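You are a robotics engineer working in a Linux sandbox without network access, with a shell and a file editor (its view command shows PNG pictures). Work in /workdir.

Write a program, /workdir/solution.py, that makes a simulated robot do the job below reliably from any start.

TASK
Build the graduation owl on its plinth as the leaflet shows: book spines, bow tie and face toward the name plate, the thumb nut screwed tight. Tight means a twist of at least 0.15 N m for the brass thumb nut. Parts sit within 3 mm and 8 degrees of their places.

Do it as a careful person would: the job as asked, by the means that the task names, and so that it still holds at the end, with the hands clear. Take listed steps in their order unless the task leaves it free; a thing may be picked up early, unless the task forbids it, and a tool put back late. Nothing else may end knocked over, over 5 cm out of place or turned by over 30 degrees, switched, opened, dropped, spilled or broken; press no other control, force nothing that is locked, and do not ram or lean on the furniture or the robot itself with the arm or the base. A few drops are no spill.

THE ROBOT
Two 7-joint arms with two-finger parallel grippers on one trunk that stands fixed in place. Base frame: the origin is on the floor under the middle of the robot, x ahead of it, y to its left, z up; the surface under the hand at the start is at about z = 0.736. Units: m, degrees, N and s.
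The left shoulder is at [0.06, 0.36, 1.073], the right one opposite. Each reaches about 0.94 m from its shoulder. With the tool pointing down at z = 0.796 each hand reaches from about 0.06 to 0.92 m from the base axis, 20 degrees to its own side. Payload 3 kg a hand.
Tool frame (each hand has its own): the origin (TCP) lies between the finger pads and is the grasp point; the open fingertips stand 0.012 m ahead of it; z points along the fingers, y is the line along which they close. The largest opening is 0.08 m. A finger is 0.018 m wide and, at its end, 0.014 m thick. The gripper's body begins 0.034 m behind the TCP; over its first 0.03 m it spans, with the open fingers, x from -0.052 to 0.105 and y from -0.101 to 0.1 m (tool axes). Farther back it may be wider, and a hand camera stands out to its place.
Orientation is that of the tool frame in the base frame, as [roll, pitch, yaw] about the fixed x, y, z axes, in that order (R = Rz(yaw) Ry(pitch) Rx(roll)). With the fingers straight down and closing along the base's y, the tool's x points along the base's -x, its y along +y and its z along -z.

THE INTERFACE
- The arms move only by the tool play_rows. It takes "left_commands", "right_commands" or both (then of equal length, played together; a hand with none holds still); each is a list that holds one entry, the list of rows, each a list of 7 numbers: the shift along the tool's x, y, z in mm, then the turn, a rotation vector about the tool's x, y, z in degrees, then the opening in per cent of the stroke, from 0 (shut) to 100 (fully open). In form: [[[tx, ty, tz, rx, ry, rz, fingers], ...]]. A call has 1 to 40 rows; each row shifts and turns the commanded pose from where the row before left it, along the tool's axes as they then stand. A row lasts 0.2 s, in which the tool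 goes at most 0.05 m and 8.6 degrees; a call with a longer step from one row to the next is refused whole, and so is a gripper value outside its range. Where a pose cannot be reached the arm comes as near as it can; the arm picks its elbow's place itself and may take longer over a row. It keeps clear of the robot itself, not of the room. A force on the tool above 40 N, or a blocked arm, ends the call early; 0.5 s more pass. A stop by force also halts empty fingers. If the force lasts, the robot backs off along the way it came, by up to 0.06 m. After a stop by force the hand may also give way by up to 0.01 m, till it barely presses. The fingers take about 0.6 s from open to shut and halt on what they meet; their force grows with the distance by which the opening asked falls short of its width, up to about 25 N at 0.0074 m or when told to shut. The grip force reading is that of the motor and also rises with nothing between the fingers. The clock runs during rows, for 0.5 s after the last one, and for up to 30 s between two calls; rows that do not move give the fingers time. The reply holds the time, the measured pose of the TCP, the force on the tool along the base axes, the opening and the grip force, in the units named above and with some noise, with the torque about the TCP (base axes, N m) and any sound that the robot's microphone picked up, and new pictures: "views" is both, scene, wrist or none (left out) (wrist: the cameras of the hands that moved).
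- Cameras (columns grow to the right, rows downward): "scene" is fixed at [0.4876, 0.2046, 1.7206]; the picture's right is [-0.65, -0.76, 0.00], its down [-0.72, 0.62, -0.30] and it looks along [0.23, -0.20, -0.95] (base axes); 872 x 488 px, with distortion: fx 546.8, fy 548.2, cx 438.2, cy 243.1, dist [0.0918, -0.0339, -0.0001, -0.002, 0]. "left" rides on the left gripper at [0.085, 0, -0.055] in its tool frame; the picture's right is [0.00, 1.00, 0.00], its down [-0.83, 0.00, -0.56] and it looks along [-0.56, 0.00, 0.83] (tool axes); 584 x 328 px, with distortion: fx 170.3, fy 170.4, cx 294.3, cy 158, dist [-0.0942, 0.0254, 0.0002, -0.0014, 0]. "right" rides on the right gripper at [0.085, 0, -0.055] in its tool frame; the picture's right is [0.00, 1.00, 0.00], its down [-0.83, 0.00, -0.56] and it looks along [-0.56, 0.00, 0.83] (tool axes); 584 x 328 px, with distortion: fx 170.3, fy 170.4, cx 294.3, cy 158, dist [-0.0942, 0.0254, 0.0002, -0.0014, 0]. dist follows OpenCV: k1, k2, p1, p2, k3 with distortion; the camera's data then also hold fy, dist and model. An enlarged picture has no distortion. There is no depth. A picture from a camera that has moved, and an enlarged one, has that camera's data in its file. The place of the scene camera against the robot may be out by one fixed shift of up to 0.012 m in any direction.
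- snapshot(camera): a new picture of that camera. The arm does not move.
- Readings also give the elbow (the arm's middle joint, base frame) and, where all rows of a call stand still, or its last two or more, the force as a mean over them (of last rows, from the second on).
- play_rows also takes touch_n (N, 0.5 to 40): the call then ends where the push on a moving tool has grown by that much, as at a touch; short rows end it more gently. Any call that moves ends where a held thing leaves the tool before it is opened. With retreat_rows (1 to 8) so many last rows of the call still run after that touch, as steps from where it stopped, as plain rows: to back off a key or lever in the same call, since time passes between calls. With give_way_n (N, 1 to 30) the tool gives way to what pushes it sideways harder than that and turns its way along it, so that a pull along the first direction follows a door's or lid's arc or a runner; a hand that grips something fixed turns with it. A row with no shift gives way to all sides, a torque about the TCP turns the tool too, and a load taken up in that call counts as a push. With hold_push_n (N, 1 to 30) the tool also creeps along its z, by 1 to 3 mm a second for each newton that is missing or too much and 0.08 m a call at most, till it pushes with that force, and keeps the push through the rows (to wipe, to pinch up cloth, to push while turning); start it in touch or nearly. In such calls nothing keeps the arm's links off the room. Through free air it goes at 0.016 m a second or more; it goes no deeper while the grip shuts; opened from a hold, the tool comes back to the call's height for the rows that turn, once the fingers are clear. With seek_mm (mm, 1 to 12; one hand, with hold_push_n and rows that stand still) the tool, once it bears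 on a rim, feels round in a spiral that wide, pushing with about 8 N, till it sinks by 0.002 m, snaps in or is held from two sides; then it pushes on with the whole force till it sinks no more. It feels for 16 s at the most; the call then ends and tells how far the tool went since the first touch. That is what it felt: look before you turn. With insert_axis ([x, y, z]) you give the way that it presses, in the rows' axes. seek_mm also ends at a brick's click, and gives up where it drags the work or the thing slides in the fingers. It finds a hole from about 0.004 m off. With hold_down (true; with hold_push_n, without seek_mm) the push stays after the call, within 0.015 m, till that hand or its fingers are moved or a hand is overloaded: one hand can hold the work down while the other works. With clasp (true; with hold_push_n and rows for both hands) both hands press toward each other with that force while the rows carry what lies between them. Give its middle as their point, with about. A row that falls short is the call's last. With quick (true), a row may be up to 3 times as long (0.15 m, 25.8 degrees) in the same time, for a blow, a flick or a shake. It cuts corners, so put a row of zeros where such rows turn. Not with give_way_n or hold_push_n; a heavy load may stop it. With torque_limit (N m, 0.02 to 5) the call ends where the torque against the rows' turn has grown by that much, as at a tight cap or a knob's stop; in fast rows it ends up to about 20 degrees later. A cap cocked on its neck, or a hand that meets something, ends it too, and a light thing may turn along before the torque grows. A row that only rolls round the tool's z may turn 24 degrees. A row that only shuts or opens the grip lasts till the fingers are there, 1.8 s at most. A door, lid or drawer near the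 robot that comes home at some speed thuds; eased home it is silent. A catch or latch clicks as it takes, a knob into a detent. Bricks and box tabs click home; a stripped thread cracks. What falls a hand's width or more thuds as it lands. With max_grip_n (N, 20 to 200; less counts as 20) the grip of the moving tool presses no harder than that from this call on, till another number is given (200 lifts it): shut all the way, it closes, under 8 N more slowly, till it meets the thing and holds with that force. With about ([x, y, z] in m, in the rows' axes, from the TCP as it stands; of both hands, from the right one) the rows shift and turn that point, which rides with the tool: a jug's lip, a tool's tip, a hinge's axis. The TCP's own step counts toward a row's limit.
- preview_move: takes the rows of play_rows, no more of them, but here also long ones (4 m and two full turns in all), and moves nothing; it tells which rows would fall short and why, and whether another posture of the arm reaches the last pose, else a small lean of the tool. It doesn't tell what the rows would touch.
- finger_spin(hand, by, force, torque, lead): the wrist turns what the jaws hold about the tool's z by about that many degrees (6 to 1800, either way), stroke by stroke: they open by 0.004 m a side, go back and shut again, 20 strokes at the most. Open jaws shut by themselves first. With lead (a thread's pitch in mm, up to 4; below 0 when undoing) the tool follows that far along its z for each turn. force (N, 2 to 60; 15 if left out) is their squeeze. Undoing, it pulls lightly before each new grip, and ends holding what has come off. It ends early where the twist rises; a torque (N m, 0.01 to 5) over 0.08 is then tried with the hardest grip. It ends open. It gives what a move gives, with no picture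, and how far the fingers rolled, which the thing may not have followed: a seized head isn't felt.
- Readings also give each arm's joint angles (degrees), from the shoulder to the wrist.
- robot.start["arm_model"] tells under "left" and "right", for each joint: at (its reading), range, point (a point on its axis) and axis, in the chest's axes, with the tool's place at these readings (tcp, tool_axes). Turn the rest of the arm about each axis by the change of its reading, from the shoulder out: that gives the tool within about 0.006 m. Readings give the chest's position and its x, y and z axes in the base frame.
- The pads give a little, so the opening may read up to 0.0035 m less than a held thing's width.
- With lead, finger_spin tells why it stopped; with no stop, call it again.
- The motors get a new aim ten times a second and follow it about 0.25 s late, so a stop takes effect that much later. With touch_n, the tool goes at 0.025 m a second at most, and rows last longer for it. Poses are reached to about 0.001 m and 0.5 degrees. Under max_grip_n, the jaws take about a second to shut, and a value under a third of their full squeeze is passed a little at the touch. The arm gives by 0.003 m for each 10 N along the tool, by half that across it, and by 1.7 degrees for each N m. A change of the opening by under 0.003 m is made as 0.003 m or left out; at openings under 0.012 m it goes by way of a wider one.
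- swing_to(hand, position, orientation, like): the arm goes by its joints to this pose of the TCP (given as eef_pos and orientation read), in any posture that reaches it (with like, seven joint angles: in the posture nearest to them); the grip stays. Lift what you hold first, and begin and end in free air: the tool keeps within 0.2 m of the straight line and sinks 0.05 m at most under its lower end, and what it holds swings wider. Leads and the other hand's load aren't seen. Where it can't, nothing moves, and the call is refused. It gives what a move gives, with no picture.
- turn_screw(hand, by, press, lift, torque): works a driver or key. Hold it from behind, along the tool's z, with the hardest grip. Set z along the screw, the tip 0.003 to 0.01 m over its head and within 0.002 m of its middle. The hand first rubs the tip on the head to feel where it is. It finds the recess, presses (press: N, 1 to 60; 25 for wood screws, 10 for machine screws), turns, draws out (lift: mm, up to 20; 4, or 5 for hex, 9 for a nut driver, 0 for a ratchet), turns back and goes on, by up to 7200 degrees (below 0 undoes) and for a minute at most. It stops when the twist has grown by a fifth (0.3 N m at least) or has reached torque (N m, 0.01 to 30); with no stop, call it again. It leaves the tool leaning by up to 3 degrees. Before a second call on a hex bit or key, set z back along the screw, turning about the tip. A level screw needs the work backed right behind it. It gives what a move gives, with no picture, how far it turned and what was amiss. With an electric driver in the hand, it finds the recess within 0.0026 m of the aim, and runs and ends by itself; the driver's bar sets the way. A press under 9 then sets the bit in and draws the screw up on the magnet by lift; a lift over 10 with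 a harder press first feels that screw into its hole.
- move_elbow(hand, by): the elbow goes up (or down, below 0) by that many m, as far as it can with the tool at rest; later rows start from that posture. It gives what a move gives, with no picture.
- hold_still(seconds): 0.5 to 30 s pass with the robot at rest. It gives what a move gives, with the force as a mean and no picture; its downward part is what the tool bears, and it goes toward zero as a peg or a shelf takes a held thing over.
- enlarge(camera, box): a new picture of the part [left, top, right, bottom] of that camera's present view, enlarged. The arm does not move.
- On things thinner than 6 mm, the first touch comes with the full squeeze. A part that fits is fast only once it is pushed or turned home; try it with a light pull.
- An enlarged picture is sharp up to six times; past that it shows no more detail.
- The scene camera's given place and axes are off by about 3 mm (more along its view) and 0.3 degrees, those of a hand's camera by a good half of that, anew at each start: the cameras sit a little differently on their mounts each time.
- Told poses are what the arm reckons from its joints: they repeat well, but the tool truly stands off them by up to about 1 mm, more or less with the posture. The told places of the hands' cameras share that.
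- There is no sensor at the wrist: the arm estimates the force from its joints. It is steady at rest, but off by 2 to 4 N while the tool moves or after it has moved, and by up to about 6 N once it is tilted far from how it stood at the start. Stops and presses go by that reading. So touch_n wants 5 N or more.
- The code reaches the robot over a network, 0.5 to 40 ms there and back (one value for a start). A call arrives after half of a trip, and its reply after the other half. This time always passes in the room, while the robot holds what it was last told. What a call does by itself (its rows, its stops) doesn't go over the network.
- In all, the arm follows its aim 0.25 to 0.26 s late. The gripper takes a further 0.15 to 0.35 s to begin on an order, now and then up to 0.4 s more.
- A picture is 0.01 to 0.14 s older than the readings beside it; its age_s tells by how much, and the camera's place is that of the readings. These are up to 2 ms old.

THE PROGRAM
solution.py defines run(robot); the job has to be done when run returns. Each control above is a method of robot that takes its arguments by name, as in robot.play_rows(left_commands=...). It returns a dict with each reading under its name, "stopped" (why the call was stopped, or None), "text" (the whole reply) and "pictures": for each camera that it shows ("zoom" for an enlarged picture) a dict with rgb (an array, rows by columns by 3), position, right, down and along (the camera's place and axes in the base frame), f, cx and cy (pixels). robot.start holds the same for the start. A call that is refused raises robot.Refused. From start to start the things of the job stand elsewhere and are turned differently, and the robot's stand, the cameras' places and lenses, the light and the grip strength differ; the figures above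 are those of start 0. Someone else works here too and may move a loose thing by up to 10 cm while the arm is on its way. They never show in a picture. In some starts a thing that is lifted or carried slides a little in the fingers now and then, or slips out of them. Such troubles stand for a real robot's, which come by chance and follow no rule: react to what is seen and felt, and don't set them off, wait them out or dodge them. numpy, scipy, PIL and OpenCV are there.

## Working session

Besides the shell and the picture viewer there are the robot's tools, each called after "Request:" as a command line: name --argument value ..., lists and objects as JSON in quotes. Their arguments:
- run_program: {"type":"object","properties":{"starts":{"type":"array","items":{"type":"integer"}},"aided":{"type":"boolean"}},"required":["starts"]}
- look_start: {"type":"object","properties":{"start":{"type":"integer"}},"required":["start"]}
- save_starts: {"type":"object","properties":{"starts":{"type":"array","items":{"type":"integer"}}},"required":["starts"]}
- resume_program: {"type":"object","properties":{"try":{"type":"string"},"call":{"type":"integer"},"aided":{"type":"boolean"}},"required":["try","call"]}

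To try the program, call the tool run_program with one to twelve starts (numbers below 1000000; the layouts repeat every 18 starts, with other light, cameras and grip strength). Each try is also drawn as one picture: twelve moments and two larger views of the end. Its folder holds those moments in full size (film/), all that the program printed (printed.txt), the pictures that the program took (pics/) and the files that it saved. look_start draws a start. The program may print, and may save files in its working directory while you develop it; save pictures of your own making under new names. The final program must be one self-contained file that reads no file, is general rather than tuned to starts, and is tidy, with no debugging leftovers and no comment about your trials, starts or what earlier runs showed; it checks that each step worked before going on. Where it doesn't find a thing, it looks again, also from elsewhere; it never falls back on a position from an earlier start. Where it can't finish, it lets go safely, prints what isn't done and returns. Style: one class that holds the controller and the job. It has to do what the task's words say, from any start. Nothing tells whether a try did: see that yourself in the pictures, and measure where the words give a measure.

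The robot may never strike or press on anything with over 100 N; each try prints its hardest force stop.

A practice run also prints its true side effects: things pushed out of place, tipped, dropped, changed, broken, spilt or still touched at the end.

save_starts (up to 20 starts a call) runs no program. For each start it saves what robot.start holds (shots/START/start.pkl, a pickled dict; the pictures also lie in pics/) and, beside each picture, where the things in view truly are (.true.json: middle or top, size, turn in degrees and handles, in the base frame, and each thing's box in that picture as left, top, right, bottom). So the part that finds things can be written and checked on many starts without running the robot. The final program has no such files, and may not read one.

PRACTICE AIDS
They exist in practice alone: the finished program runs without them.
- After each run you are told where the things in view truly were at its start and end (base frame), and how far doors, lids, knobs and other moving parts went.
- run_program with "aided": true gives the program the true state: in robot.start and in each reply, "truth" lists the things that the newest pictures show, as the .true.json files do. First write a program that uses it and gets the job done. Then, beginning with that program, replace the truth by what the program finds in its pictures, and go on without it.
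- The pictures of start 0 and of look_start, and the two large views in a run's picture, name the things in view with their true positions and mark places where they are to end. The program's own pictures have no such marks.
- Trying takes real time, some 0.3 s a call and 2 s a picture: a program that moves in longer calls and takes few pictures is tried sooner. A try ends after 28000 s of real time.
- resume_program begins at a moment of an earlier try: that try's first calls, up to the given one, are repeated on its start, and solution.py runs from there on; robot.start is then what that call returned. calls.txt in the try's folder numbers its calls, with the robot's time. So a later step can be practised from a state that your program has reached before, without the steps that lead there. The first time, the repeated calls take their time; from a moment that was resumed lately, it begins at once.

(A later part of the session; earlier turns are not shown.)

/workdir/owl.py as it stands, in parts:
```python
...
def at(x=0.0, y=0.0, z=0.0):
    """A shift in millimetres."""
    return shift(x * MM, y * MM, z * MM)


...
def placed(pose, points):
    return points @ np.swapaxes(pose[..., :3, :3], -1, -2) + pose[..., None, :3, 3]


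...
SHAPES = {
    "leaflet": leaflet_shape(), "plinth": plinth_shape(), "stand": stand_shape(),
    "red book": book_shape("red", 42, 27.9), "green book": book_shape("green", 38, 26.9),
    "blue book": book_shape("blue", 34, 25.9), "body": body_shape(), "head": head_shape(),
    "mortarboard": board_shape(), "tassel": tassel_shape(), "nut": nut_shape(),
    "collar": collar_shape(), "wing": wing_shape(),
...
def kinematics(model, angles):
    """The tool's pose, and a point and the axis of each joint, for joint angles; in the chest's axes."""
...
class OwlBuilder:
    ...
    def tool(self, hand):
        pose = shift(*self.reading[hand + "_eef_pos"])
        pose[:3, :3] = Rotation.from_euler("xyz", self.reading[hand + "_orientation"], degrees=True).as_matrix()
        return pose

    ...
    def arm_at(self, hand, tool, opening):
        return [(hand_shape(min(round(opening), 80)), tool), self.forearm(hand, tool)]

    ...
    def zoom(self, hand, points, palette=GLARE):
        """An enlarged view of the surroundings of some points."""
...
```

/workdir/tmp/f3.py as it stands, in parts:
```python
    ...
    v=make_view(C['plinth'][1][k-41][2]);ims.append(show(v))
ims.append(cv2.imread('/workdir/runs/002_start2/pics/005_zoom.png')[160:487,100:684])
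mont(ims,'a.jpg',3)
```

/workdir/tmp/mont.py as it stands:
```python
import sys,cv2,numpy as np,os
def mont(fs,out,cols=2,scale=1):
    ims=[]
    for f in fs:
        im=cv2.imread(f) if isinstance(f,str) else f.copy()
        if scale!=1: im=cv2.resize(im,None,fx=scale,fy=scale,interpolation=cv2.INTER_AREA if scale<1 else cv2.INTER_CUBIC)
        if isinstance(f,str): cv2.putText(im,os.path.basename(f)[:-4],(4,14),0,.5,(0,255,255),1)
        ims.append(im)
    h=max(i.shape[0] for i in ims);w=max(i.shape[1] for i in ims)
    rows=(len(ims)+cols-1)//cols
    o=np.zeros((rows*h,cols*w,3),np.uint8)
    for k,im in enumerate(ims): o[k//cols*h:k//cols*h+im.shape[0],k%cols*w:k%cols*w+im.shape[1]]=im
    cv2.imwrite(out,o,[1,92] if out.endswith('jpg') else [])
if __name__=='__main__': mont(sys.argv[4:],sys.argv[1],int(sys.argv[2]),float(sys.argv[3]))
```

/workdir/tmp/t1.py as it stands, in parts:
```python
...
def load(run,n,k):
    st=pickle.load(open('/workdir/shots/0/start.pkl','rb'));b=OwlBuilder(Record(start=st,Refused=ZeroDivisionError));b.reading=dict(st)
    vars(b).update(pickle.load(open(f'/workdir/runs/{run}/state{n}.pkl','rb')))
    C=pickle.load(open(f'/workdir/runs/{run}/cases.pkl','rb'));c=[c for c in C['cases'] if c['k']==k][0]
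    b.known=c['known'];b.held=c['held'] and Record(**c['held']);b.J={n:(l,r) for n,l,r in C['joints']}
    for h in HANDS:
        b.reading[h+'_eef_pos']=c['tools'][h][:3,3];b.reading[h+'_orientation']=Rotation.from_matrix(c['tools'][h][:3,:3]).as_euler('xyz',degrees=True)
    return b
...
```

View /workdir/tmp/m.png

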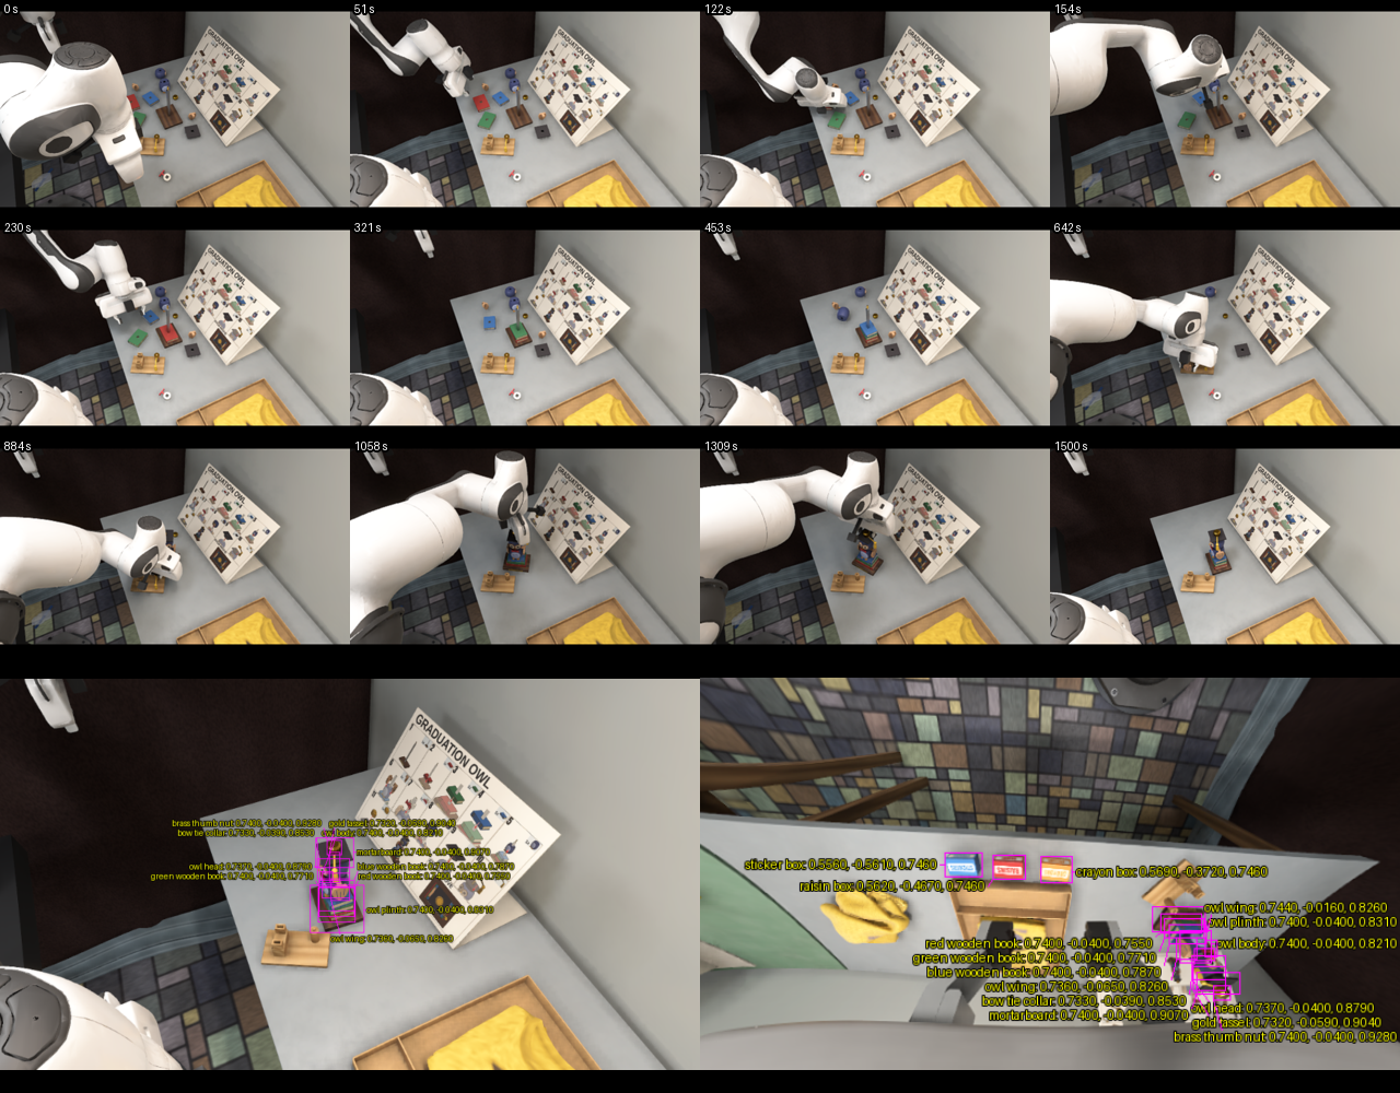

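Request:
run_program --starts '[6024,6025,6026,6027,6028,6029]'

```text
start 6024: the program ran to its end; ended at 1266 s after 574 calls; force stops 0; side effects: none; picture: runs/077_start6024/film.png
truly, at the start (base frame, m): owl plinth middle [0.7, 0.294, 0.844], turned -151.0 degrees; red wooden book middle [0.802, 0.497, 0.754], turned 100.0 degrees; green wooden book middle [0.662, 0.513, 0.754], turned -171.0 degrees; blue wooden book middle [0.683, 0.412, 0.754], turned 141.0 degrees; owl body middle [0.578, 0.423, 0.772], turned 81.0 degrees; owl wing middle [0.607, 0.057, 0.769], turned -92.0 degrees; owl wing middle [0.762, 0.01, 0.769], turned -85.0 degrees; bow tie collar middle [0.9, 0.148, 0.752], turned -128.0 degrees; owl head middle [0.883, 0.238, 0.766], turned 5.0 degrees; mortarboard middle [0.689, 0.004, 0.754], turned -47.0 degrees; gold tassel middle [0.797, 0.172, 0.782], turned -81.0 degrees; brass thumb nut middle [0.67, 0.097, 0.753], turned -90.0 degrees; crayon box middle [0.66, -0.159, 0.759], turned -86.0 degrees; wing stand middle [0.762, 0.168, 0.775], turned -81.0 degrees; raisin box middle [0.671, -0.253, 0.759], turned -83.0 degrees
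truly, at the end (base frame, m): owl plinth middle [0.629, 0.337, 0.844], turned -123.0 degrees; red wooden book middle [0.629, 0.337, 0.768], turned -123.0 degrees; green wooden book middle [0.629, 0.337, 0.784], turned -123.0 degrees; blue wooden book middle [0.629, 0.337, 0.8], turned -122.0 degrees; owl body middle [0.629, 0.337, 0.834], turned -123.0 degrees; owl wing middle [0.642, 0.358, 0.839], turned 57.0 degrees; owl wing middle [0.615, 0.316, 0.839], turned -124.0 degrees; bow tie collar middle [0.623, 0.342, 0.866], turned -128.0 degrees; owl head middle [0.626, 0.339, 0.892], turned -129.0 degrees; mortarboard middle [0.629, 0.337, 0.92], turned 141.0 degrees; gold tassel middle [0.611, 0.326, 0.918], turned -148.0 degrees; brass thumb nut middle [0.629, 0.337, 0.941], turned -29.0 degrees; sticker box middle [0.682, -0.347, 0.759], turned -80.0 degrees; raisin box middle [0.671, -0.253, 0.759], turned -83.0 degrees; crayon box middle [0.66, -0.159, 0.759], turned -86.0 degrees
The owl is built and its nut is tight.

start 6025: the program ran to its end; ended at 1500 s after 799 calls; force stops 1, the hardest at 40 N; side effects: none; picture: runs/077_start6025/film.png
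truly, at the start (base frame, m): owl plinth middle [0.751, 0.084, 0.839], turned -13.0 degrees; red wooden book middle [0.689, 0.24, 0.749], turned -160.0 degrees; green wooden book middle [0.901, 0.39, 0.749], turned 120.0 degrees; blue wooden book middle [0.622, 0.387, 0.749], turned 32.0 degrees; owl body middle [0.723, 0.338, 0.767], turned 166.0 degrees; owl wing middle [0.861, -0.146, 0.764], turned -51.0 degrees; owl wing middle [0.804, -0.069, 0.764], turned -129.0 degrees; bow tie collar middle [0.623, 0.105, 0.747], turned -75.0 degrees; owl head middle [0.816, 0.202, 0.761], turned 154.0 degrees; mortarboard middle [0.726, -0.147, 0.749], turned 30.0 degrees; gold tassel middle [0.753, -0.033, 0.777], turned -93.0 degrees; brass thumb nut middle [0.854, 0.067, 0.749], turned 101.0 degrees; crayon box middle [0.602, -0.254, 0.754], turned -94.0 degrees; raisin box middle [0.601, -0.349, 0.754], turned -91.0 degrees; sticker box middle [0.599, -0.444, 0.754], turned -88.0 degrees; wing stand middle [0.718, -0.03, 0.77], turned -93.0 degrees
truly, at the end (base frame, m): owl plinth middle [0.65, 0.317, 0.839], turned -105.0 degrees; red wooden book middle [0.65, 0.317, 0.763], turned -105.0 degrees; green wooden book middle [0.65, 0.316, 0.779], turned -105.0 degrees; blue wooden book middle [0.649, 0.317, 0.795], turned -105.0 degrees; owl body middle [0.649, 0.317, 0.829], turned -105.0 degrees; owl wing middle [0.643, 0.293, 0.834], turned -105.0 degrees; owl wing middle [0.655, 0.341, 0.834], turned 76.0 degrees; bow tie collar middle [0.643, 0.319, 0.861], turned -111.0 degrees; owl head middle [0.647, 0.318, 0.887], turned -111.0 degrees; mortarboard middle [0.65, 0.317, 0.915], turned -111.0 degrees; gold tassel middle [0.638, 0.298, 0.913], turned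 -124.0 degrees; brass thumb nut middle [0.65, 0.317, 0.936], turned -129.0 degrees; raisin box middle [0.601, -0.349, 0.754], turned -91.0 degrees; sticker box middle [0.599, -0.444, 0.754], turned -88.0 degrees; crayon box middle [0.602, -0.254, 0.754], turned -94.0 degrees
Trouble: the head does not go onto the plinth.
Trouble: the left forearm has no room.
The owl is built and its nut is tight.

start 6026: the program ran to its end; ended at 1496 s after 783 calls; force stops 1, the hardest at 40 N; side effects: none; picture: runs/077_start6026/film.png
truly, at the start (base frame, m): owl plinth middle [0.722, 0.257, 0.83], turned 31.0 degrees; red wooden book middle [0.588, 0.158, 0.74], turned 143.0 degrees; green wooden book middle [0.656, 0.395, 0.74], turned 99.0 degrees; blue wooden book middle [0.866, 0.067, 0.74], turned -123.0 degrees; owl body middle [0.878, 0.385, 0.758], turned 76.0 degrees; owl wing middle [0.805, -0.113, 0.755], turned -170.0 degrees; owl wing middle [0.613, 0.304, 0.755], turned -7.0 degrees; bow tie collar middle [0.601, 0.023, 0.738], turned -147.0 degrees; owl head middle [0.775, 0.407, 0.752], turned -38.0 degrees; mortarboard middle [0.635, -0.141, 0.74], turned -107.0 degrees; gold tassel middle [0.766, 0.053, 0.768], turned -79.0 degrees; brass thumb nut middle [0.681, 0.16, 0.739], turned -173.0 degrees; crayon box middle [0.603, -0.272, 0.745], turned -92.0 degrees; raisin box middle [0.604, -0.367, 0.745], turned -89.0 degrees; wing stand middle [0.731, 0.047, 0.761], turned -79.0 degrees; folded yellow t-shirt middle [0.875, -0.36, 0.766], turned -88.0 degrees
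truly, at the end (base frame, m): owl plinth middle [0.775, 0.297, 0.83], turned 1.0 degrees; red wooden book middle [0.775, 0.297, 0.754], turned 2.0 degrees; green wooden book middle [0.775, 0.298, 0.77], turned 1.0 degrees; blue wooden book middle [0.775, 0.298, 0.785], turned 1.0 degrees; owl body middle [0.774, 0.298, 0.819], turned 1.0 degrees; owl wing middle [0.799, 0.298, 0.825], turned 1.0 degrees; owl wing middle [0.75, 0.298, 0.825], turned 180.0 degrees; bow tie collar middle [0.775, 0.29, 0.851], turned 0.0 degrees; owl head middle [0.774, 0.295, 0.877], turned 0.0 degrees; mortarboard middle [0.775, 0.297, 0.905], turned -91.0 degrees; gold tassel middle [0.795, 0.291, 0.903], turned -18.0 degrees; brass thumb nut middle [0.775, 0.297, 0.927], turned -133.0 degrees; raisin box middle [0.604, -0.367, 0.745], turned -89.0 degrees; sticker box middle [0.606, -0.462, 0.745], turned -86.0 degrees; crayon box middle [0.603, -0.272, 0.745], turned -92.0 degrees
Trouble: the blue book has slipped out of the hand.
Trouble: the blue book has slipped out of the hand.
Trouble: the left hand did not get there (stopped in row 9 (left hand): the force on the tool passed its limit at 40 N (the readings are from after the stop); the commanded pose is now the measured one).
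The owl is built and its nut is tight.

start 6027: the program ran to its end; ended at 1691 s after 993 calls; force stops 0; side effects: none; picture: runs/077_start6027/film.png
truly, at the start (base frame, m): owl plinth middle [0.753, 0.026, 0.843], turned -147.0 degrees; red wooden book middle [0.645, 0.176, 0.752], turned -172.0 degrees; green wooden book middle [0.639, 0.282, 0.752], turned -122.0 degrees; blue wooden book middle [0.819, 0.184, 0.752], turned 12.0 degrees; owl body middle [0.753, 0.273, 0.77], turned 25.0 degrees; owl wing middle [0.601, -0.109, 0.768], turned -25.0 degrees; owl wing middle [0.625, -0.23, 0.768], turned -178.0 degrees; bow tie collar middle [0.616, 0.074, 0.75], turned -124.0 degrees; owl head middle [0.93, 0.253, 0.764], turned -130.0 degrees; mortarboard middle [0.838, -0.241, 0.752], turned -97.0 degrees; gold tassel middle [0.778, -0.122, 0.78], turned -91.0 degrees; brass thumb nut middle [0.873, -0.119, 0.752], turned 107.0 degrees; crayon box middle [0.636, -0.365, 0.757], turned -89.0 degrees; wing stand middle [0.743, -0.121, 0.773], turned -91.0 degrees; raisin box middle [0.642, -0.46, 0.757], turned -86.0 degrees
truly, at the end (base frame, m): owl plinth middle [0.752, 0.029, 0.843], turned -131.0 degrees; red wooden book middle [0.752, 0.029, 0.766], turned -131.0 degrees; green wooden book middle [0.752, 0.029, 0.782], turned -131.0 degrees; blue wooden book middle [0.752, 0.029, 0.798], turned 48.0 degrees; owl body middle [0.752, 0.03, 0.832], turned -131.0 degrees; owl wing middle [0.769, 0.048, 0.838], turned 49.0 degrees; owl wing middle [0.736, 0.011, 0.838], turned -132.0 degrees; bow tie collar middle [0.747, 0.034, 0.864], turned -133.0 degrees; owl head middle [0.75, 0.031, 0.89], turned -134.0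 degrees; mortarboard middle [0.752, 0.03, 0.918], turned -135.0 degrees; gold tassel middle [0.734, 0.019, 0.916], turned -151.0 degrees; brass thumb nut middle [0.752, 0.029, 0.939], turned -166.0 degrees; crayon box middle [0.636, -0.365, 0.757], turned -89.0 degrees; raisin box middle [0.642, -0.46, 0.757], turned -86.0 degrees; sticker box middle [0.649, -0.555, 0.757], turned -83.0 degrees
Trouble: the blue book has slipped out of the hand.
Trouble: the body has slipped out of the hand.
Trouble: the right hand did not get there (out of reach).
Trouble: the right hand did not get there (out of reach).
Trouble: the right hand did not get there (out of reach).
Trouble: the right hand did not get there (out of reach).
Trouble: the right hand did not get there (out of reach).
The owl is built and its nut is tight.

start 6028: the program ran to its end; ended at 1734 s after 917 calls; force stops 0; side effects: none; picture: runs/077_start6028/film.png
truly, at the start (base frame, m): owl plinth middle [0.786, -0.029, 0.839], turned 178.0 degrees; red wooden book middle [0.697, 0.115, 0.748], turned -149.0 degrees; green wooden book middle [0.669, 0.242, 0.748], turned -164.0 degrees; blue wooden book middle [0.821, 0.137, 0.748], turned -79.0 degrees; owl body middle [0.907, 0.248, 0.766], turned -100.0 degrees; owl wing middle [0.89, -0.052, 0.763], turned 3.0 degrees; owl wing middle [0.672, -0.282, 0.763], turned 70.0 degrees; bow tie collar middle [0.603, -0.309, 0.746], turned -171.0 degrees; owl head middle [0.834, -0.185, 0.76], turned 163.0 degrees; mortarboard middle [0.844, -0.305, 0.748], turned -19.0 degrees; gold tassel middle [0.73, -0.175, 0.776], turned -127.0 degrees; brass thumb nut middle [0.664, -0.04, 0.748], turned 41.0 degrees; crayon box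 middle [0.573, -0.398, 0.753], turned -99.0 degrees; raisin box middle [0.563, -0.493, 0.753], turned -96.0 degrees; sticker box middle [0.553, -0.587, 0.753], turned -93.0 degrees; gift tray middle [0.79, -0.517, 0.755], turned -96.0 degrees
truly, at the end (base frame, m): owl plinth middle [0.663, 0.058, 0.839], turned 19.0 degrees; red wooden book middle [0.663, 0.058, 0.762], turned 19.0 degrees; green wooden book middle [0.663, 0.058, 0.778], turned 19.0 degrees; blue wooden book middle [0.663, 0.058, 0.794], turned 19.0 degrees; owl body middle [0.663, 0.058, 0.828], turned 18.0 degrees; owl wing middle [0.64, 0.05, 0.834], turned -162.0 degrees; owl wing middle [0.687, 0.066, 0.834], turned 18.0 degrees; bow tie collar middle [0.665, 0.051, 0.86], turned 16.0 degrees; owl head middle [0.664, 0.055, 0.886], turned 14.0 degrees; mortarboard middle [0.663, 0.058, 0.914], turned 14.0 degrees; gold tassel middle [0.684, 0.057, 0.912], turned -3.0 degrees; brass thumb nut middle [0.663, 0.058, 0.935], turned -26.0 degrees; crayon box middle [0.573, -0.398, 0.753], turned -99.0 degrees; raisin box middle [0.563, -0.493, 0.753], turned -96.0 degrees; sticker box middle [0.553, -0.587, 0.753], turned -93.0 degrees
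Trouble: the blue book has slipped out of the hand.
Trouble: the blue book has slipped out of the hand.
Trouble: the wing has slipped out of the hand.
The owl is built and its nut is tight.

start 6029: the program ran to its end; ended at 1151 s after 605 calls; force stops 0; side effects: none; picture: runs/077_start6029/film.png
truly, at the start (base frame, m): owl plinth middle [0.757, 0.046, 0.833], turned 3.0 degrees; red wooden book middle [0.656, 0.177, 0.743], turned 115.0 degrees; green wooden book middle [0.584, 0.395, 0.743], turned 129.0 degrees; blue wooden book middle [0.659, 0.29, 0.743], turned -178.0 degrees; owl body middle [0.752, 0.36, 0.761], turned -58.0 degrees; owl wing middle [0.664, 0.027, 0.741], turned 133.0 degrees; owl wing middle [0.839, -0.031, 0.758], turned 112.0 degrees; bow tie collar middle [0.799, -0.188, 0.741], turned -132.0 degrees; owl head middle [0.79, 0.159, 0.755], turned -97.0 degrees; mortarboard middle [0.616, 0.077, 0.743], turned 167.0 degrees; gold tassel middle [0.694, -0.069, 0.771], turned -92.0 degrees; brass thumb nut middle [0.769, -0.077, 0.742], turned 99.0 degrees; crayon box middle [0.575, -0.287, 0.748], turned -92.0 degrees; raisin box middle [0.576, -0.382, 0.748], turned -89.0 degrees; wing stand middle [0.659, -0.067, 0.764], turned -92.0 degrees; sticker box middle [0.577, -0.477, 0.748], turned -86.0 degrees
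truly, at the end (base frame, m): owl plinth middle [0.668, 0.276, 0.833], turned 180.0 degrees; red wooden book middle [0.667, 0.276, 0.757], turned 180.0 degrees; green wooden book middle [0.668, 0.276, 0.773], turned 180.0 degrees; blue wooden book middle [0.667, 0.276, 0.789], turned -180.0 degrees; owl body middle [0.668, 0.276, 0.823], turned -179.0 degrees; owl wing middle [0.643, 0.275, 0.828], turned -178.0 degrees; owl wing middle [0.693, 0.276, 0.828], turned 1.0 degrees; bow tie collar middle [0.669, 0.283, 0.855], turned 174.0 degrees; owl head middle [0.668, 0.279, 0.881], turned 174.0 degrees; mortarboard middle [0.668, 0.276, 0.909], turned -6.0 degrees; gold tassel middle [0.649, 0.284, 0.907], turned 157.0 degrees; brass thumb nut middle [0.668, 0.276, 0.93], turned 71.0 degrees; raisin box middle [0.576, -0.382, 0.748], turned -89.0 degrees; crayon box middle [0.575, -0.287, 0.748], turned -92.0 degrees; sticker box middle [0.577, -0.477, 0.748], turned -86.0 degrees
The owl is built and its nut is tight.
```

```bash
cd /workdir && grep -n "REVERSIBLE" src/*.py; sed -n '/^def toppled/,$p' src/a_geom.py; ls runs/077_start6027/pics | grep png | sort -n | awk -F_ '$1>=110 && $1<=330' | tr '\n' ' ' | sed 's/_zoom.png//g; s/.png//g'; ls runs/077_start6027/film
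```

```text
src/a_geom.py:338:REVERSIBLE = ("red book", "green book", "blue book", "collar")  # the same either way up
src/d_find.py:11:    if name in REVERSIBLE and pose[2, 2] < -0.3:
def toppled(form, ups):
    """Which way is up, in a shape's axes, once it has fallen over from each of some attitudes."""
    corners = form.corners - centre_of(form)
    for _ in range(200):
        foot = corners[(ups @ corners.T).argmin(1)]
        ups = unit(ups + 0.03 * unit(foot - ups * dot(foot, ups)[:, None]))
    return ups


def lying(form, down):
    """The pose of a shape on a table at height zero, with a direction of its own pointing down."""
    pose = turn(unit(cross(down, -Z) + 1e-6 * Y), np.degrees(np.arccos(-down[2])))
    return shift(z=-placed(pose, form.corners)[:, 2].min()) @ pose


def resting_poses(form, symmetric):
    """The different ways in which a shape can lie on a table, the upright one first."""
    centre, faces = centre_of(form), ConvexHull(form.corners).equations
    height = -(faces @ np.r_[centre, 1])
    feet = centre + faces[:, :3] * height[:, None]
    stable = (feet @ faces[:, :3].T + faces[:, 3]).max(1) < 1e-6
    downs = [-Z]
    for down in faces[stable][np.argsort(height[stable]), :3]:
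        if max(np.dot(downs, down)) < 0.9 and not (symmetric and min(abs(np.dot(downs, Z) - down[2])) < 0.01):
            downs.append(down)
    return [lying(form, down) for down in downs]


def cast(things, origin, rays):
    """Casts rays at (shape, pose) pairs: how far each gets, in its own length, and the paint
    (-1: nothing) and the normal that it meets."""
    reach = np.full(len(rays), np.inf)
    paint, normal = np.full(len(rays), -1), np.zeros((len(rays), 3))
    for form, pose in things:
        start, ways = (origin - pose[:3, 3]) @ pose[:3, :3], rays @ pose[:3, :3]
        along = unit(ways) @ (form.middle - start)
        close = np.flatnonzero(norm(form.middle - start) ** 2 - along ** 2 < form.radius ** 2)
        if not len(close):
            continue
        slope = form.planes[:, :3] @ ways[close].T.astype(np.float32) + np.float32(1e-12)
        meet = -(form.planes @ np.r_[start, 1]).astype(np.float32)[:, None] / slope
        enter, leave = np.where(slope < 0, meet, 0), np.where(slope < 0, np.inf, meet)
        for piece, a, b in zip(form.solids, form.ends, form.ends[1:]):
            first = enter[a:b].max(0)
            hit = np.flatnonzero((first > 0) & (first < leave[a:b].min(0)) & (first < reach[close]))
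            reach[close[hit]], paint[close[hit]] = first[hit], piece.paint
            normal[close[hit]] = piece.planes[enter[a:b, hit].argmax(0), :3] @ pose[:3, :3].T
    return reach, paint, normal


SHAPES = {
    "leaflet": leaflet_shape(), "plinth": plinth_shape(), "stand": stand_shape(),
    "red book": book_shape("red", 42, 27.9), "green book": book_shape("green", 38, 26.9),
    "blue book": book_shape("blue", 34, 25.9), "body": body_shape(), "head": head_shape(),
    "mortarboard": board_shape(), "tassel": tassel_shape(), "nut": nut_shape(),
    "collar": collar_shape(), "wing": wing_shape(),
}
SHAPES["second wing"] = SHAPES["wing"]
FIXTURES = ("leaflet", "plinth", "stand")
LOOK_ALIKE = {"plinth": 180, "red book": 180, "green book": 180, "blue book": 180, "body": 180, "head": 90}
REVERSIBLE = ("red book", "green book", "blue book", "collar")  # the same either way up
SYMMETRY = {"mortarboard": 90, "nut": 15}
RESTS = {name: [np.eye(4)] if name in FIXTURES else resting_poses(form, name in SYMMETRY)
         for name, form in SHAPES.items()}
RESTS["tassel"][-2:] = [lying(SHAPES["tassel"], np.array([-0.44, y, -0.88])) for y in (0.18, -0.18)]  # on ring and tuft
PEG = at(-20, 35, 46)  # the tassel's place on the stand

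CELL = 2.5 * MM
GRID = np.dstack(np.mgrid[0.35:1.15:CELL, -0.65:0.8:CELL])
LOOSE = 6, 6, 6, 15, 15, 15  # mm and degrees by which a rough guess at a fallen part may be off
FAINT, FOUND, SURE = 0.55, 0.75, 1.05  # grades of a fit
110 113 114 116 117 118 120 124 129 132_left 133 135 142 144 151_left 152 155 161 166 167 168 169 170 171 172_left 174 175 176 177 178 179 180_left 187 188 189 190 191 192 193_right 196 197 198 199 200 201 202_right 204 205 206 207 208 209 210_right 214 216 218_left 219 222 228 231 239_right 240 242 248 251 252 254 255 256 258 261 266 269_left 270 272 279 283 284 285 286 287 288 289_left 292 293 294 295 296 297 298_left 301 302 303 304 305 306 307_right 309 310 311 312 313 314 315_right 317 318 319 320 321 322 323_right 327 00_0s.png
01_52s.png
02_111s.png
03_161s.png
04_230s.png
05_364s.png
06_515s.png
07_799s.png
08_940s.png
09_1115s.png
10_1451s.png
11_1691s.png
```

```bash
cd /workdir && P=runs/077_start6027/pics; python3 tmp/mont.py tmp/m.png 4 0.62 $P/152_zoom.png $P/161_zoom.png $P/214_zoom.png $P/216_zoom.png $P/228_zoom.png $P/240_zoom.png $P/248_zoom.png $P/258_zoom.png $P/261_zoom.png $P/266_zoom.png $(ls $P/*zoom.png | sort -t/ -k4 -n | tail -2)
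```

```text
(no output)
```

View /workdir/tmp/m.png

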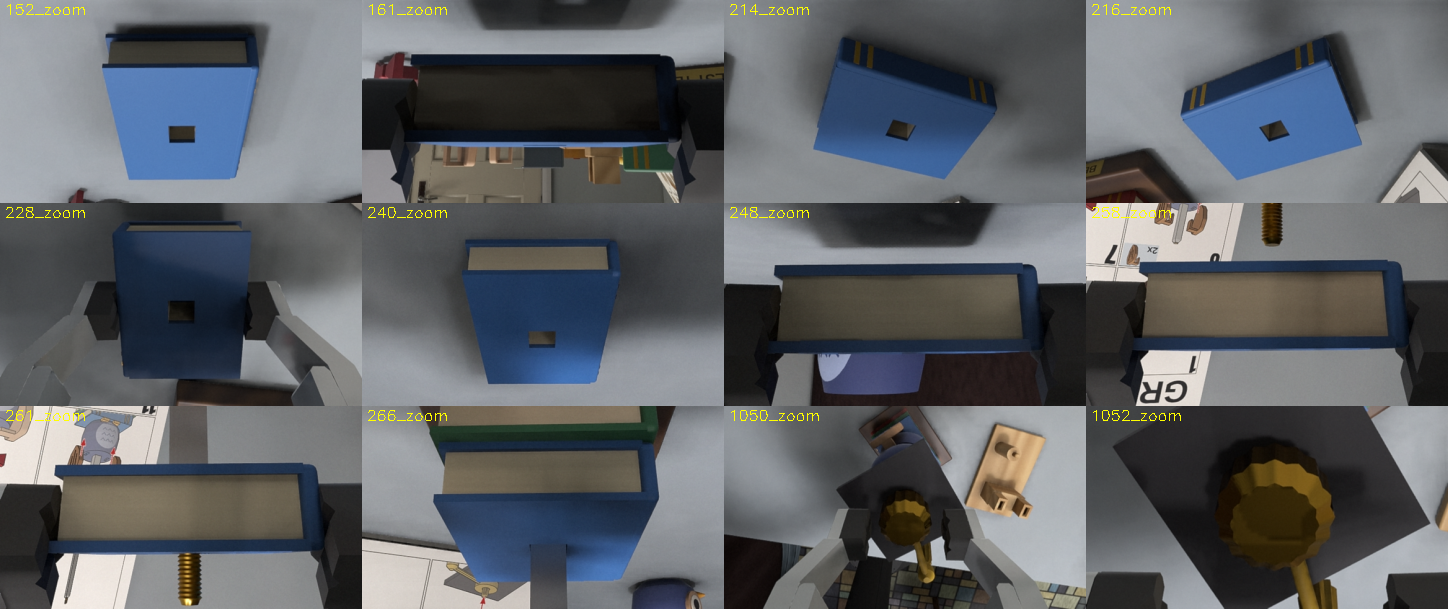

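```bash
cd /workdir && python3 - <<'E'
import json,glob,numpy as np,cv2
P='runs/077_start6027/pics/'
# pictures after the book was mounted that face the name plate (plinth at -147..-131 deg)
c=np.array([0.752,0.028,0.78]);best=[]
for f in glob.glob(P+'*zoom.json'):
    n=int(f.split('/')[-1].split('_')[0]);j=json.load(open(f))
    if n<270: continue
    d=c-j['position'];z=d@j['along'];u=j['cx']+j['f']*(d@j['right'])/z;v=j['cy']+j['f']*(d@j['down'])/z
    a=np.radians(-140);front=np.array([np.sin(a),-np.cos(a),0])
    if z>0 and 70<u<514 and 60<v<268: best.append((-(d@front)/np.linalg.norm(d)*j['f']/z,n,u,v,j['f']/z))
ims=[cv2.imread(P+f'{n}_zoom.png')[:,92:492] for n in(152,240)]
for s,n,u,v,k in sorted(best)[-1:]:
    im=cv2.imread(P+f'{n:03d}_zoom.png');r=.075*k;print(n,s)
    ims.append(cv2.resize(cv2.getRectSubPix(im,(int(2*r),int(2*r)),(u,v)),(328,328),interpolation=cv2.INTER_CUBIC))
cv2.imwrite('tmp/m.png',np.hstack(ims))
E
```

```text
740 1183.6914918205352Traceback (most recent call last):
  File "<stdin>", line 15, in <module>
    return _nx.concatenate(arrs, 1, dtype=dtype, casting=casting)
           ~~~~~~~~~~~~~~~^^^^^^^^^^^^^^^^^^^^^^^^^^^^^^^^^^^^^^^
ValueError: all the input array dimensions except for the concatenation axis must match exactly, but along dimension 0, the array at index 0 has size 327 and the array at index 2 has size 328
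```

View /workdir/tmp/m.png

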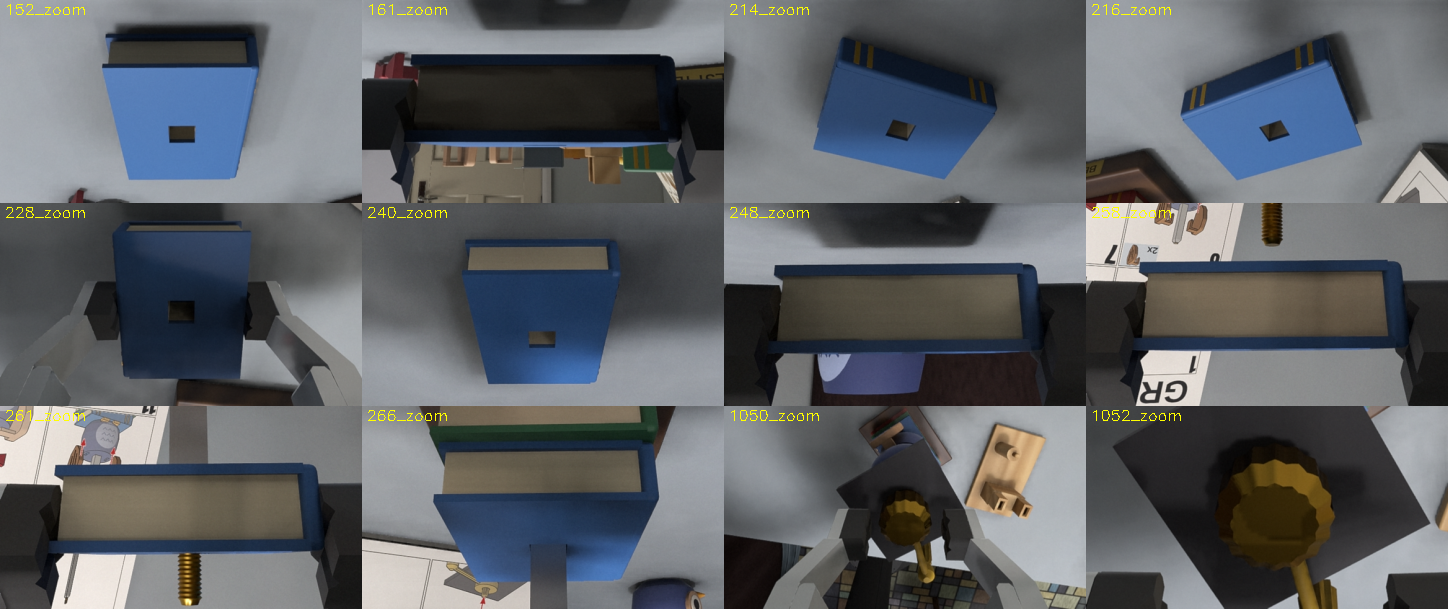

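```bash
cd /workdir && P=runs/077_start6027/pics; python3 tmp/mont.py tmp/m2.png 3 0.85 $P/152_zoom.png $P/240_zoom.png $P/740_zoom.png; md5sum solution.py owl.py; cat runs/076_*/printed.txt runs/077_*/printed.txt | grep -c slipped; grep -l slipped runs/076_*/printed.txt runs/077_*/printed.txt | wc -l; grep -l "nut is tight" runs/076_*/printed.txt runs/077_*/printed.txt | wc -l
```

```text
2cd93d5c0b3989de00325d4cf66a5f52  solution.py
2cd93d5c0b3989de00325d4cf66a5f52  owl.py
13
6
18
```

View /workdir/tmp/m2.png

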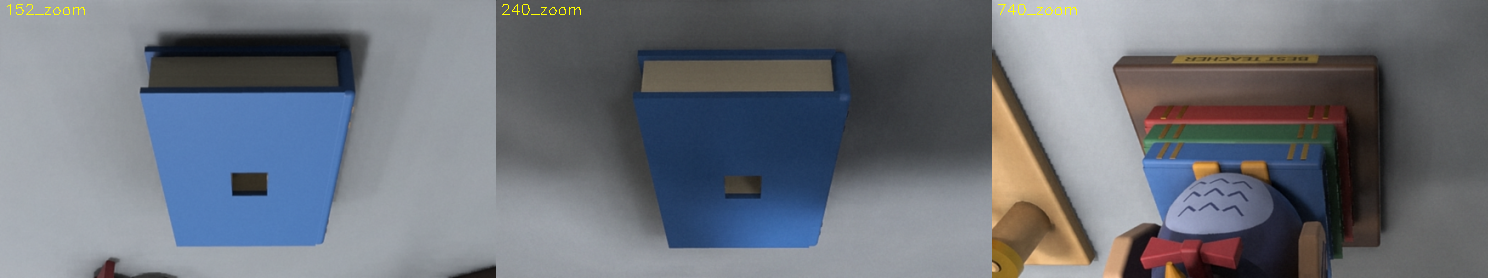

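```bash
cd /workdir && python3 - <<'E'
import json,glob,numpy as np
for s in(6025,6026):
    P=f'runs/077_start{s}/pics/'
    fs=sorted(glob.glob(P+'*.json'),key=lambda f:int(f.split('/')[-1].split('_')[0]))
    N=[f.split('/')[-1][:-5] for f in fs];n=[int(x.split('_')[0]) for x in N]
    st=[i for i in range(len(n)-6) if n[i+6]==n[i]+6 and 'zoom' not in N[i+6]]
    first=[i for k,i in enumerate(st) if k==0 or i-st[k-1]>12]
    for i in first[1:]: print(s,'survey at',N[i],'before:',[(N[k],np.round(json.load(open(fs[k]))['position'],2).tolist()) for k in range(i-3,i)])
E
grep -v " s \(play_rows\|enlarge\|snapshot\|finger_spin\|move_elbow\|swing_to\)$" runs/077_start602[56]/calls.txt | head -5
```

```text
6025 survey at 471_zoom before: [('457_zoom', [0.59, 0.31, 1.08]), ('458_zoom', [0.59, 0.31, 1.08]), ('460_zoom', [0.64, 0.28, 1.07])]
6025 survey at 646_zoom before: [('628_zoom', [0.89, 0.06, 0.95]), ('631_zoom', [0.89, 0.06, 0.9]), ('637_zoom', [0.89, 0.06, 0.87])]
6026 survey at 181_zoom before: [('169_left', [0.78, 0.12, 0.85]), ('170_zoom', [0.78, 0.12, 0.85]), ('172_zoom', [0.78, 0.12, 0.79])]
6026 survey at 246_zoom before: [('232_zoom', [0.78, 0.13, 0.85]), ('235_zoom', [0.78, 0.13, 0.79]), ('241_zoom', [0.78, 0.13, 0.77])]
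6026 survey at 371_zoom before: [('363_zoom', [0.82, 0.42, 0.84]), ('365_left', [0.9, 0.39, 0.96]), ('366_zoom', [0.9, 0.39, 0.96])]
```

```bash
cd /workdir && A=runs/077_start6025/pics; B=runs/077_start6026/pics; ls $A | grep png | sort -n | awk -F_ '$1>=395 && $1<=470' | tr '\n' ' ' | sed 's/_zoom.png//g'; python3 tmp/mont.py tmp/m2.png 4 0.6 $(ls $A/*zoom.png | sort -t/ -k4 -n | awk -F/ '$4+0>=420 && $4+0<=460' | awk 'NR%3==1' | tail -7) $A/460_zoom.png $B/363_zoom.png $B/365_left.png $B/366_zoom.png $(ls $B/*_left.png | sort -t/ -k4 -n | awk -F/ '$4+0>=371' | head -1); python3 - <<'E'
import json,numpy as np
for f in('363_zoom','365_left'):
    j=json.load(open(f'/workdir/runs/077_start6026/pics/{f}.json'));print(f,[np.round(j[k],2).tolist() for k in('position','right','along')])
E
```

```text
395 397 398 400 401 402 404 407 412 415_left.png 416 419 425 429 430 432 433 434 436 441 442 444 445 446 448 453 454 456 457 458 460 363_zoom [[0.82, 0.42, 0.84], [0.97, -0.25, -0.01], [-0.23, -0.9, -0.37]]
365_left [[0.9, 0.39, 0.96], [0.26, -0.97, -0.0], [0.14, 0.04, -0.99]]
```

View /workdir/tmp/m2.png

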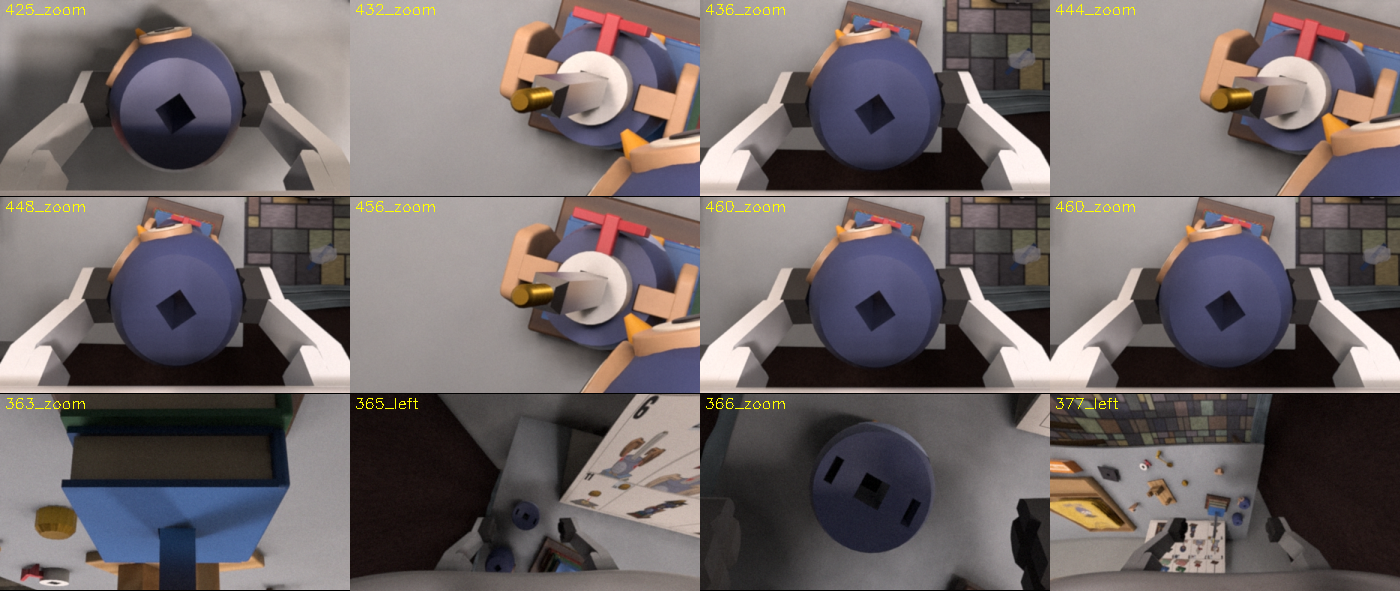

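```bash
cd /workdir && python3 - <<'E'
import glob
for s,want in((6026,(366,)),(6025,(419,425,436,460,637))):
    fs=sorted(int(f.split('/')[-1].split('_')[0]) for f in glob.glob(f'runs/077_start{s}/pics/*.json'))[3:]
    L=[l.split() for l in open(f'runs/077_start{s}/calls.txt')];C=[l for l in L if l[-1] in('snapshot','enlarge')]
    for w in want:
        c=int(C[fs.index(w)][0]);print(s,w,len(fs),len(C),' | '.join(' '.join((l[0],l[1],l[3][:4])) for l in L if l[0].isdigit() and c<=int(l[0])<=c+7))
E
grep -h -B3 -A1 "passed its limit" runs/0{59,60,61,62,73}_*/log.txt | cut -c1-210 | sed 's/; the commanded pose.*//' | head -24
```

```text
6026 366 357 357 332 435.4 enla | 333 437.7 play | 334 439.4 play | 335 445.9 play | 336 445.9 enla | 337 445.9 enla | 338 445.9 enla | 339 446.0 enla
6025 419 347 347 380 614.0 enla | 381 616.8 play | 382 618.7 play | 383 619.6 play | 384 621.0 play | 385 622.5 play | 386 622.5 enla | 387 632.0 play
6025 425 347 347 386 622.5 enla | 387 632.0 play | 388 633.3 play | 389 633.3 enla | 390 633.3 enla | 391 636.4 play | 392 636.4 enla | 393 636.4 enla
6025 436 347 347 396 639.1 enla | 397 640.5 play | 398 642.4 play | 399 644.1 play | 400 646.8 play | 401 646.8 enla | 402 646.8 enla | 403 649.8 play
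6025 460 347 347 420 666.1 enla | 421 667.5 play | 422 669.4 play | 423 671.1 play | 424 672.8 play | 425 680.0 play | 426 682.1 play | 427 683.4 play
6025 637 347 347 591 891.6 enla | 592 895.9 play | 593 897.7 play | 594 902.8 play | 595 904.9 play | 596 906.0 play | 597 907.7 play | 598 912.1 play
 263  360  measure body #44 q1.32 (878.5,384.5,742.1 y81.9 t0.2) moved [  4.3   1.1  -0.9   0.2   0.1 -22.7] err[-0.4 -0.6 -0.9 y6 T0]
 263  360  plan body -> cost=4.97 hand=left grip=grip(z[ 0.5 -0.4 -0.7] x[ 0.6 -0.5  0.7] at[-2.1  1.8 32.9]) goal=(838.4,254.3,805.6 y60.4 t0.1) last=True 0s
 266  363  measure body #45 q1.40 (878.7,384.4,742.1 y76.6 t0.3) moved [ 0.2 -0.1  0.   0.1  0.  -5.3] err[-0.1 -0.8 -0.9 y1 T0]
 267  365  !! play_rows ['stopped in row 7 (left hand): the force on the tool passed its limit at 40 N (the readings are from after the stop)
 267  365  follow FAILED left (877.1,382.6,871.6 y36.7 t137.4) aim (876.6,382.6,820.1 y36.4 t136.9) [4.5, 52.3, -7.4, 78.2, -53.9, 23.4, -96.2] [1.7, 0.7, -0.8]
 267  365  RAISED RuntimeError('the left hand did not get there (stopped in row 7 (left hand): the force on the tool passed its limit at 40 N (the readings are from after the stop)
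 267  365 RECOVER
```

```bash
cd /workdir/tmp && export OMP_NUM_THREADS=1; cat > t4.py <<'E'
from t1 import *
import glob
from scipy.spatial import cKDTree
n=max(k for f in glob.glob('/workdir/runs/073_start5054/state*') if (k:=int(f.split('state')[1][:-4]))<=263)
b=load('073_start5054',n,45);j=np.array([4.5,52.3,-7.4,78.2,-53.9,23.4,-96.2]);b.reading['left_joint angles']=j
b.reading['left_eef_pos']=np.array([.8771,.3826,.8716]);T=b.tool('left');print(fmt(T),'wall',b.wall,{k:b.J[k][0] for k in range(259,270) if k in b.J})
print('joints',placed(b.chest,kinematics(b.arms['left'].model,j)[1])[3:]*1e3)
for dz in(0,-25,-50):
  t=at(z=dz)@T
  for nm,(f,p) in zip(('hand','fore'),b.arm_at('left',t,69)):
    K=cKDTree(placed(p,f.skin));D=sorted((K.query(placed(q,SHAPES[k].skin))[0].min()*1e3,k) for k,q in b.known.items())[:3]
    print(dz,nm,[(k,round(d)) for d,k in D],'ymax',placed(p,f.corners)[:,1].max().round(3))
print(fmt(b.known['plinth']),fmt(b.known['leaflet']),'post tip in tool',placed(inv(T)@b.known['plinth'],np.array([[0,0,.197]]))*1e3,T[2,:3])
C=pickle.load(open('/workdir/runs/073_start5054/cases.pkl','rb'))['cases']
for c in C:
    if c['k'] in(45,46): print(c['truth']['plinth'][0]['centre'],c['truth']['plinth'][0]['yaw'],c['truth']['leaflet'],placed(c['known']['leaflet'],SHAPES['leaflet'].middle[None])*1e3)
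E
python3 t4.py
```

```text
(877.1,382.6,871.6 y42.0 t137.0) wall 0.6651462454655184 {259: [27.3, 56.9, -12.2, 72.7, -55.0, 56.3, -64.2], 261: [7.3, 52.1, -8.7, 77.3, -52.0, 30.8, -90.9], 264: [6.4, 52.6, -8.2, 76.5, -52.3, 29.2, -92.9], 267: [4.5, 52.3, -7.4, 78.2, -53.9, 23.4, -96.2], 268: [3.6, 46.9, -5.5, 80.3, -52.0, 26.3, -100.2], 269: [4.9, -7.6, -1.2, 132.3, -0.5, 55.3, 4.1]}
joints [[ 359.8  346.9 1201.5]
 [ 706.1  366.1 1017.3]
 [ 706.1  366.1 1017.3]
 [ 822.3  342.4  945.7]]
0 hand [('plinth', 15), ('leaflet', 60), ('body', 63)] ymax 0.451
0 fore [('second wing', 124), ('plinth', 133), ('head', 165)] ymax 0.469
-25 hand [('plinth', 12), ('body', 39), ('blue book', 48)] ymax 0.451
-25 fore [('second wing', 101), ('plinth', 126), ('head', 146)] ymax 0.469
-50 hand [('plinth', 8), ('body', 17), ('blue book', 30)] ymax 0.451
-50 fore [('second wing', 80), ('plinth', 123), ('head', 128)] ymax 0.469
(838.4,254.3,743.6 y60.4 t0.1) (920.0,110.0,743.0 y-89.0 t0.0) post tip in tool [[ -36.9   68.7 -129.1]] [ 0.7 -0.  -0.7]
[0.839, 0.254, 0.842] 60.0 [{'name': 'owl leaflet', 'centre': [1.02, 0.113, 0.876], 'size': [0.42, 0.193, 0.265], 'yaw': -89.0, 'tilt': 0, 'foot_top_z': [0.743, 1.009]}] [[992.5 111.3 874. ]]
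[0.839, 0.254, 0.842] 60.0 [{'name': 'owl leaflet', 'centre': [1.02, 0.113, 0.876], 'size': [0.42, 0.193, 0.265], 'yaw': -89.0, 'tilt': 0, 'foot_top_z': [0.743, 1.009]}] [[992.5 111.3 874. ]]
```

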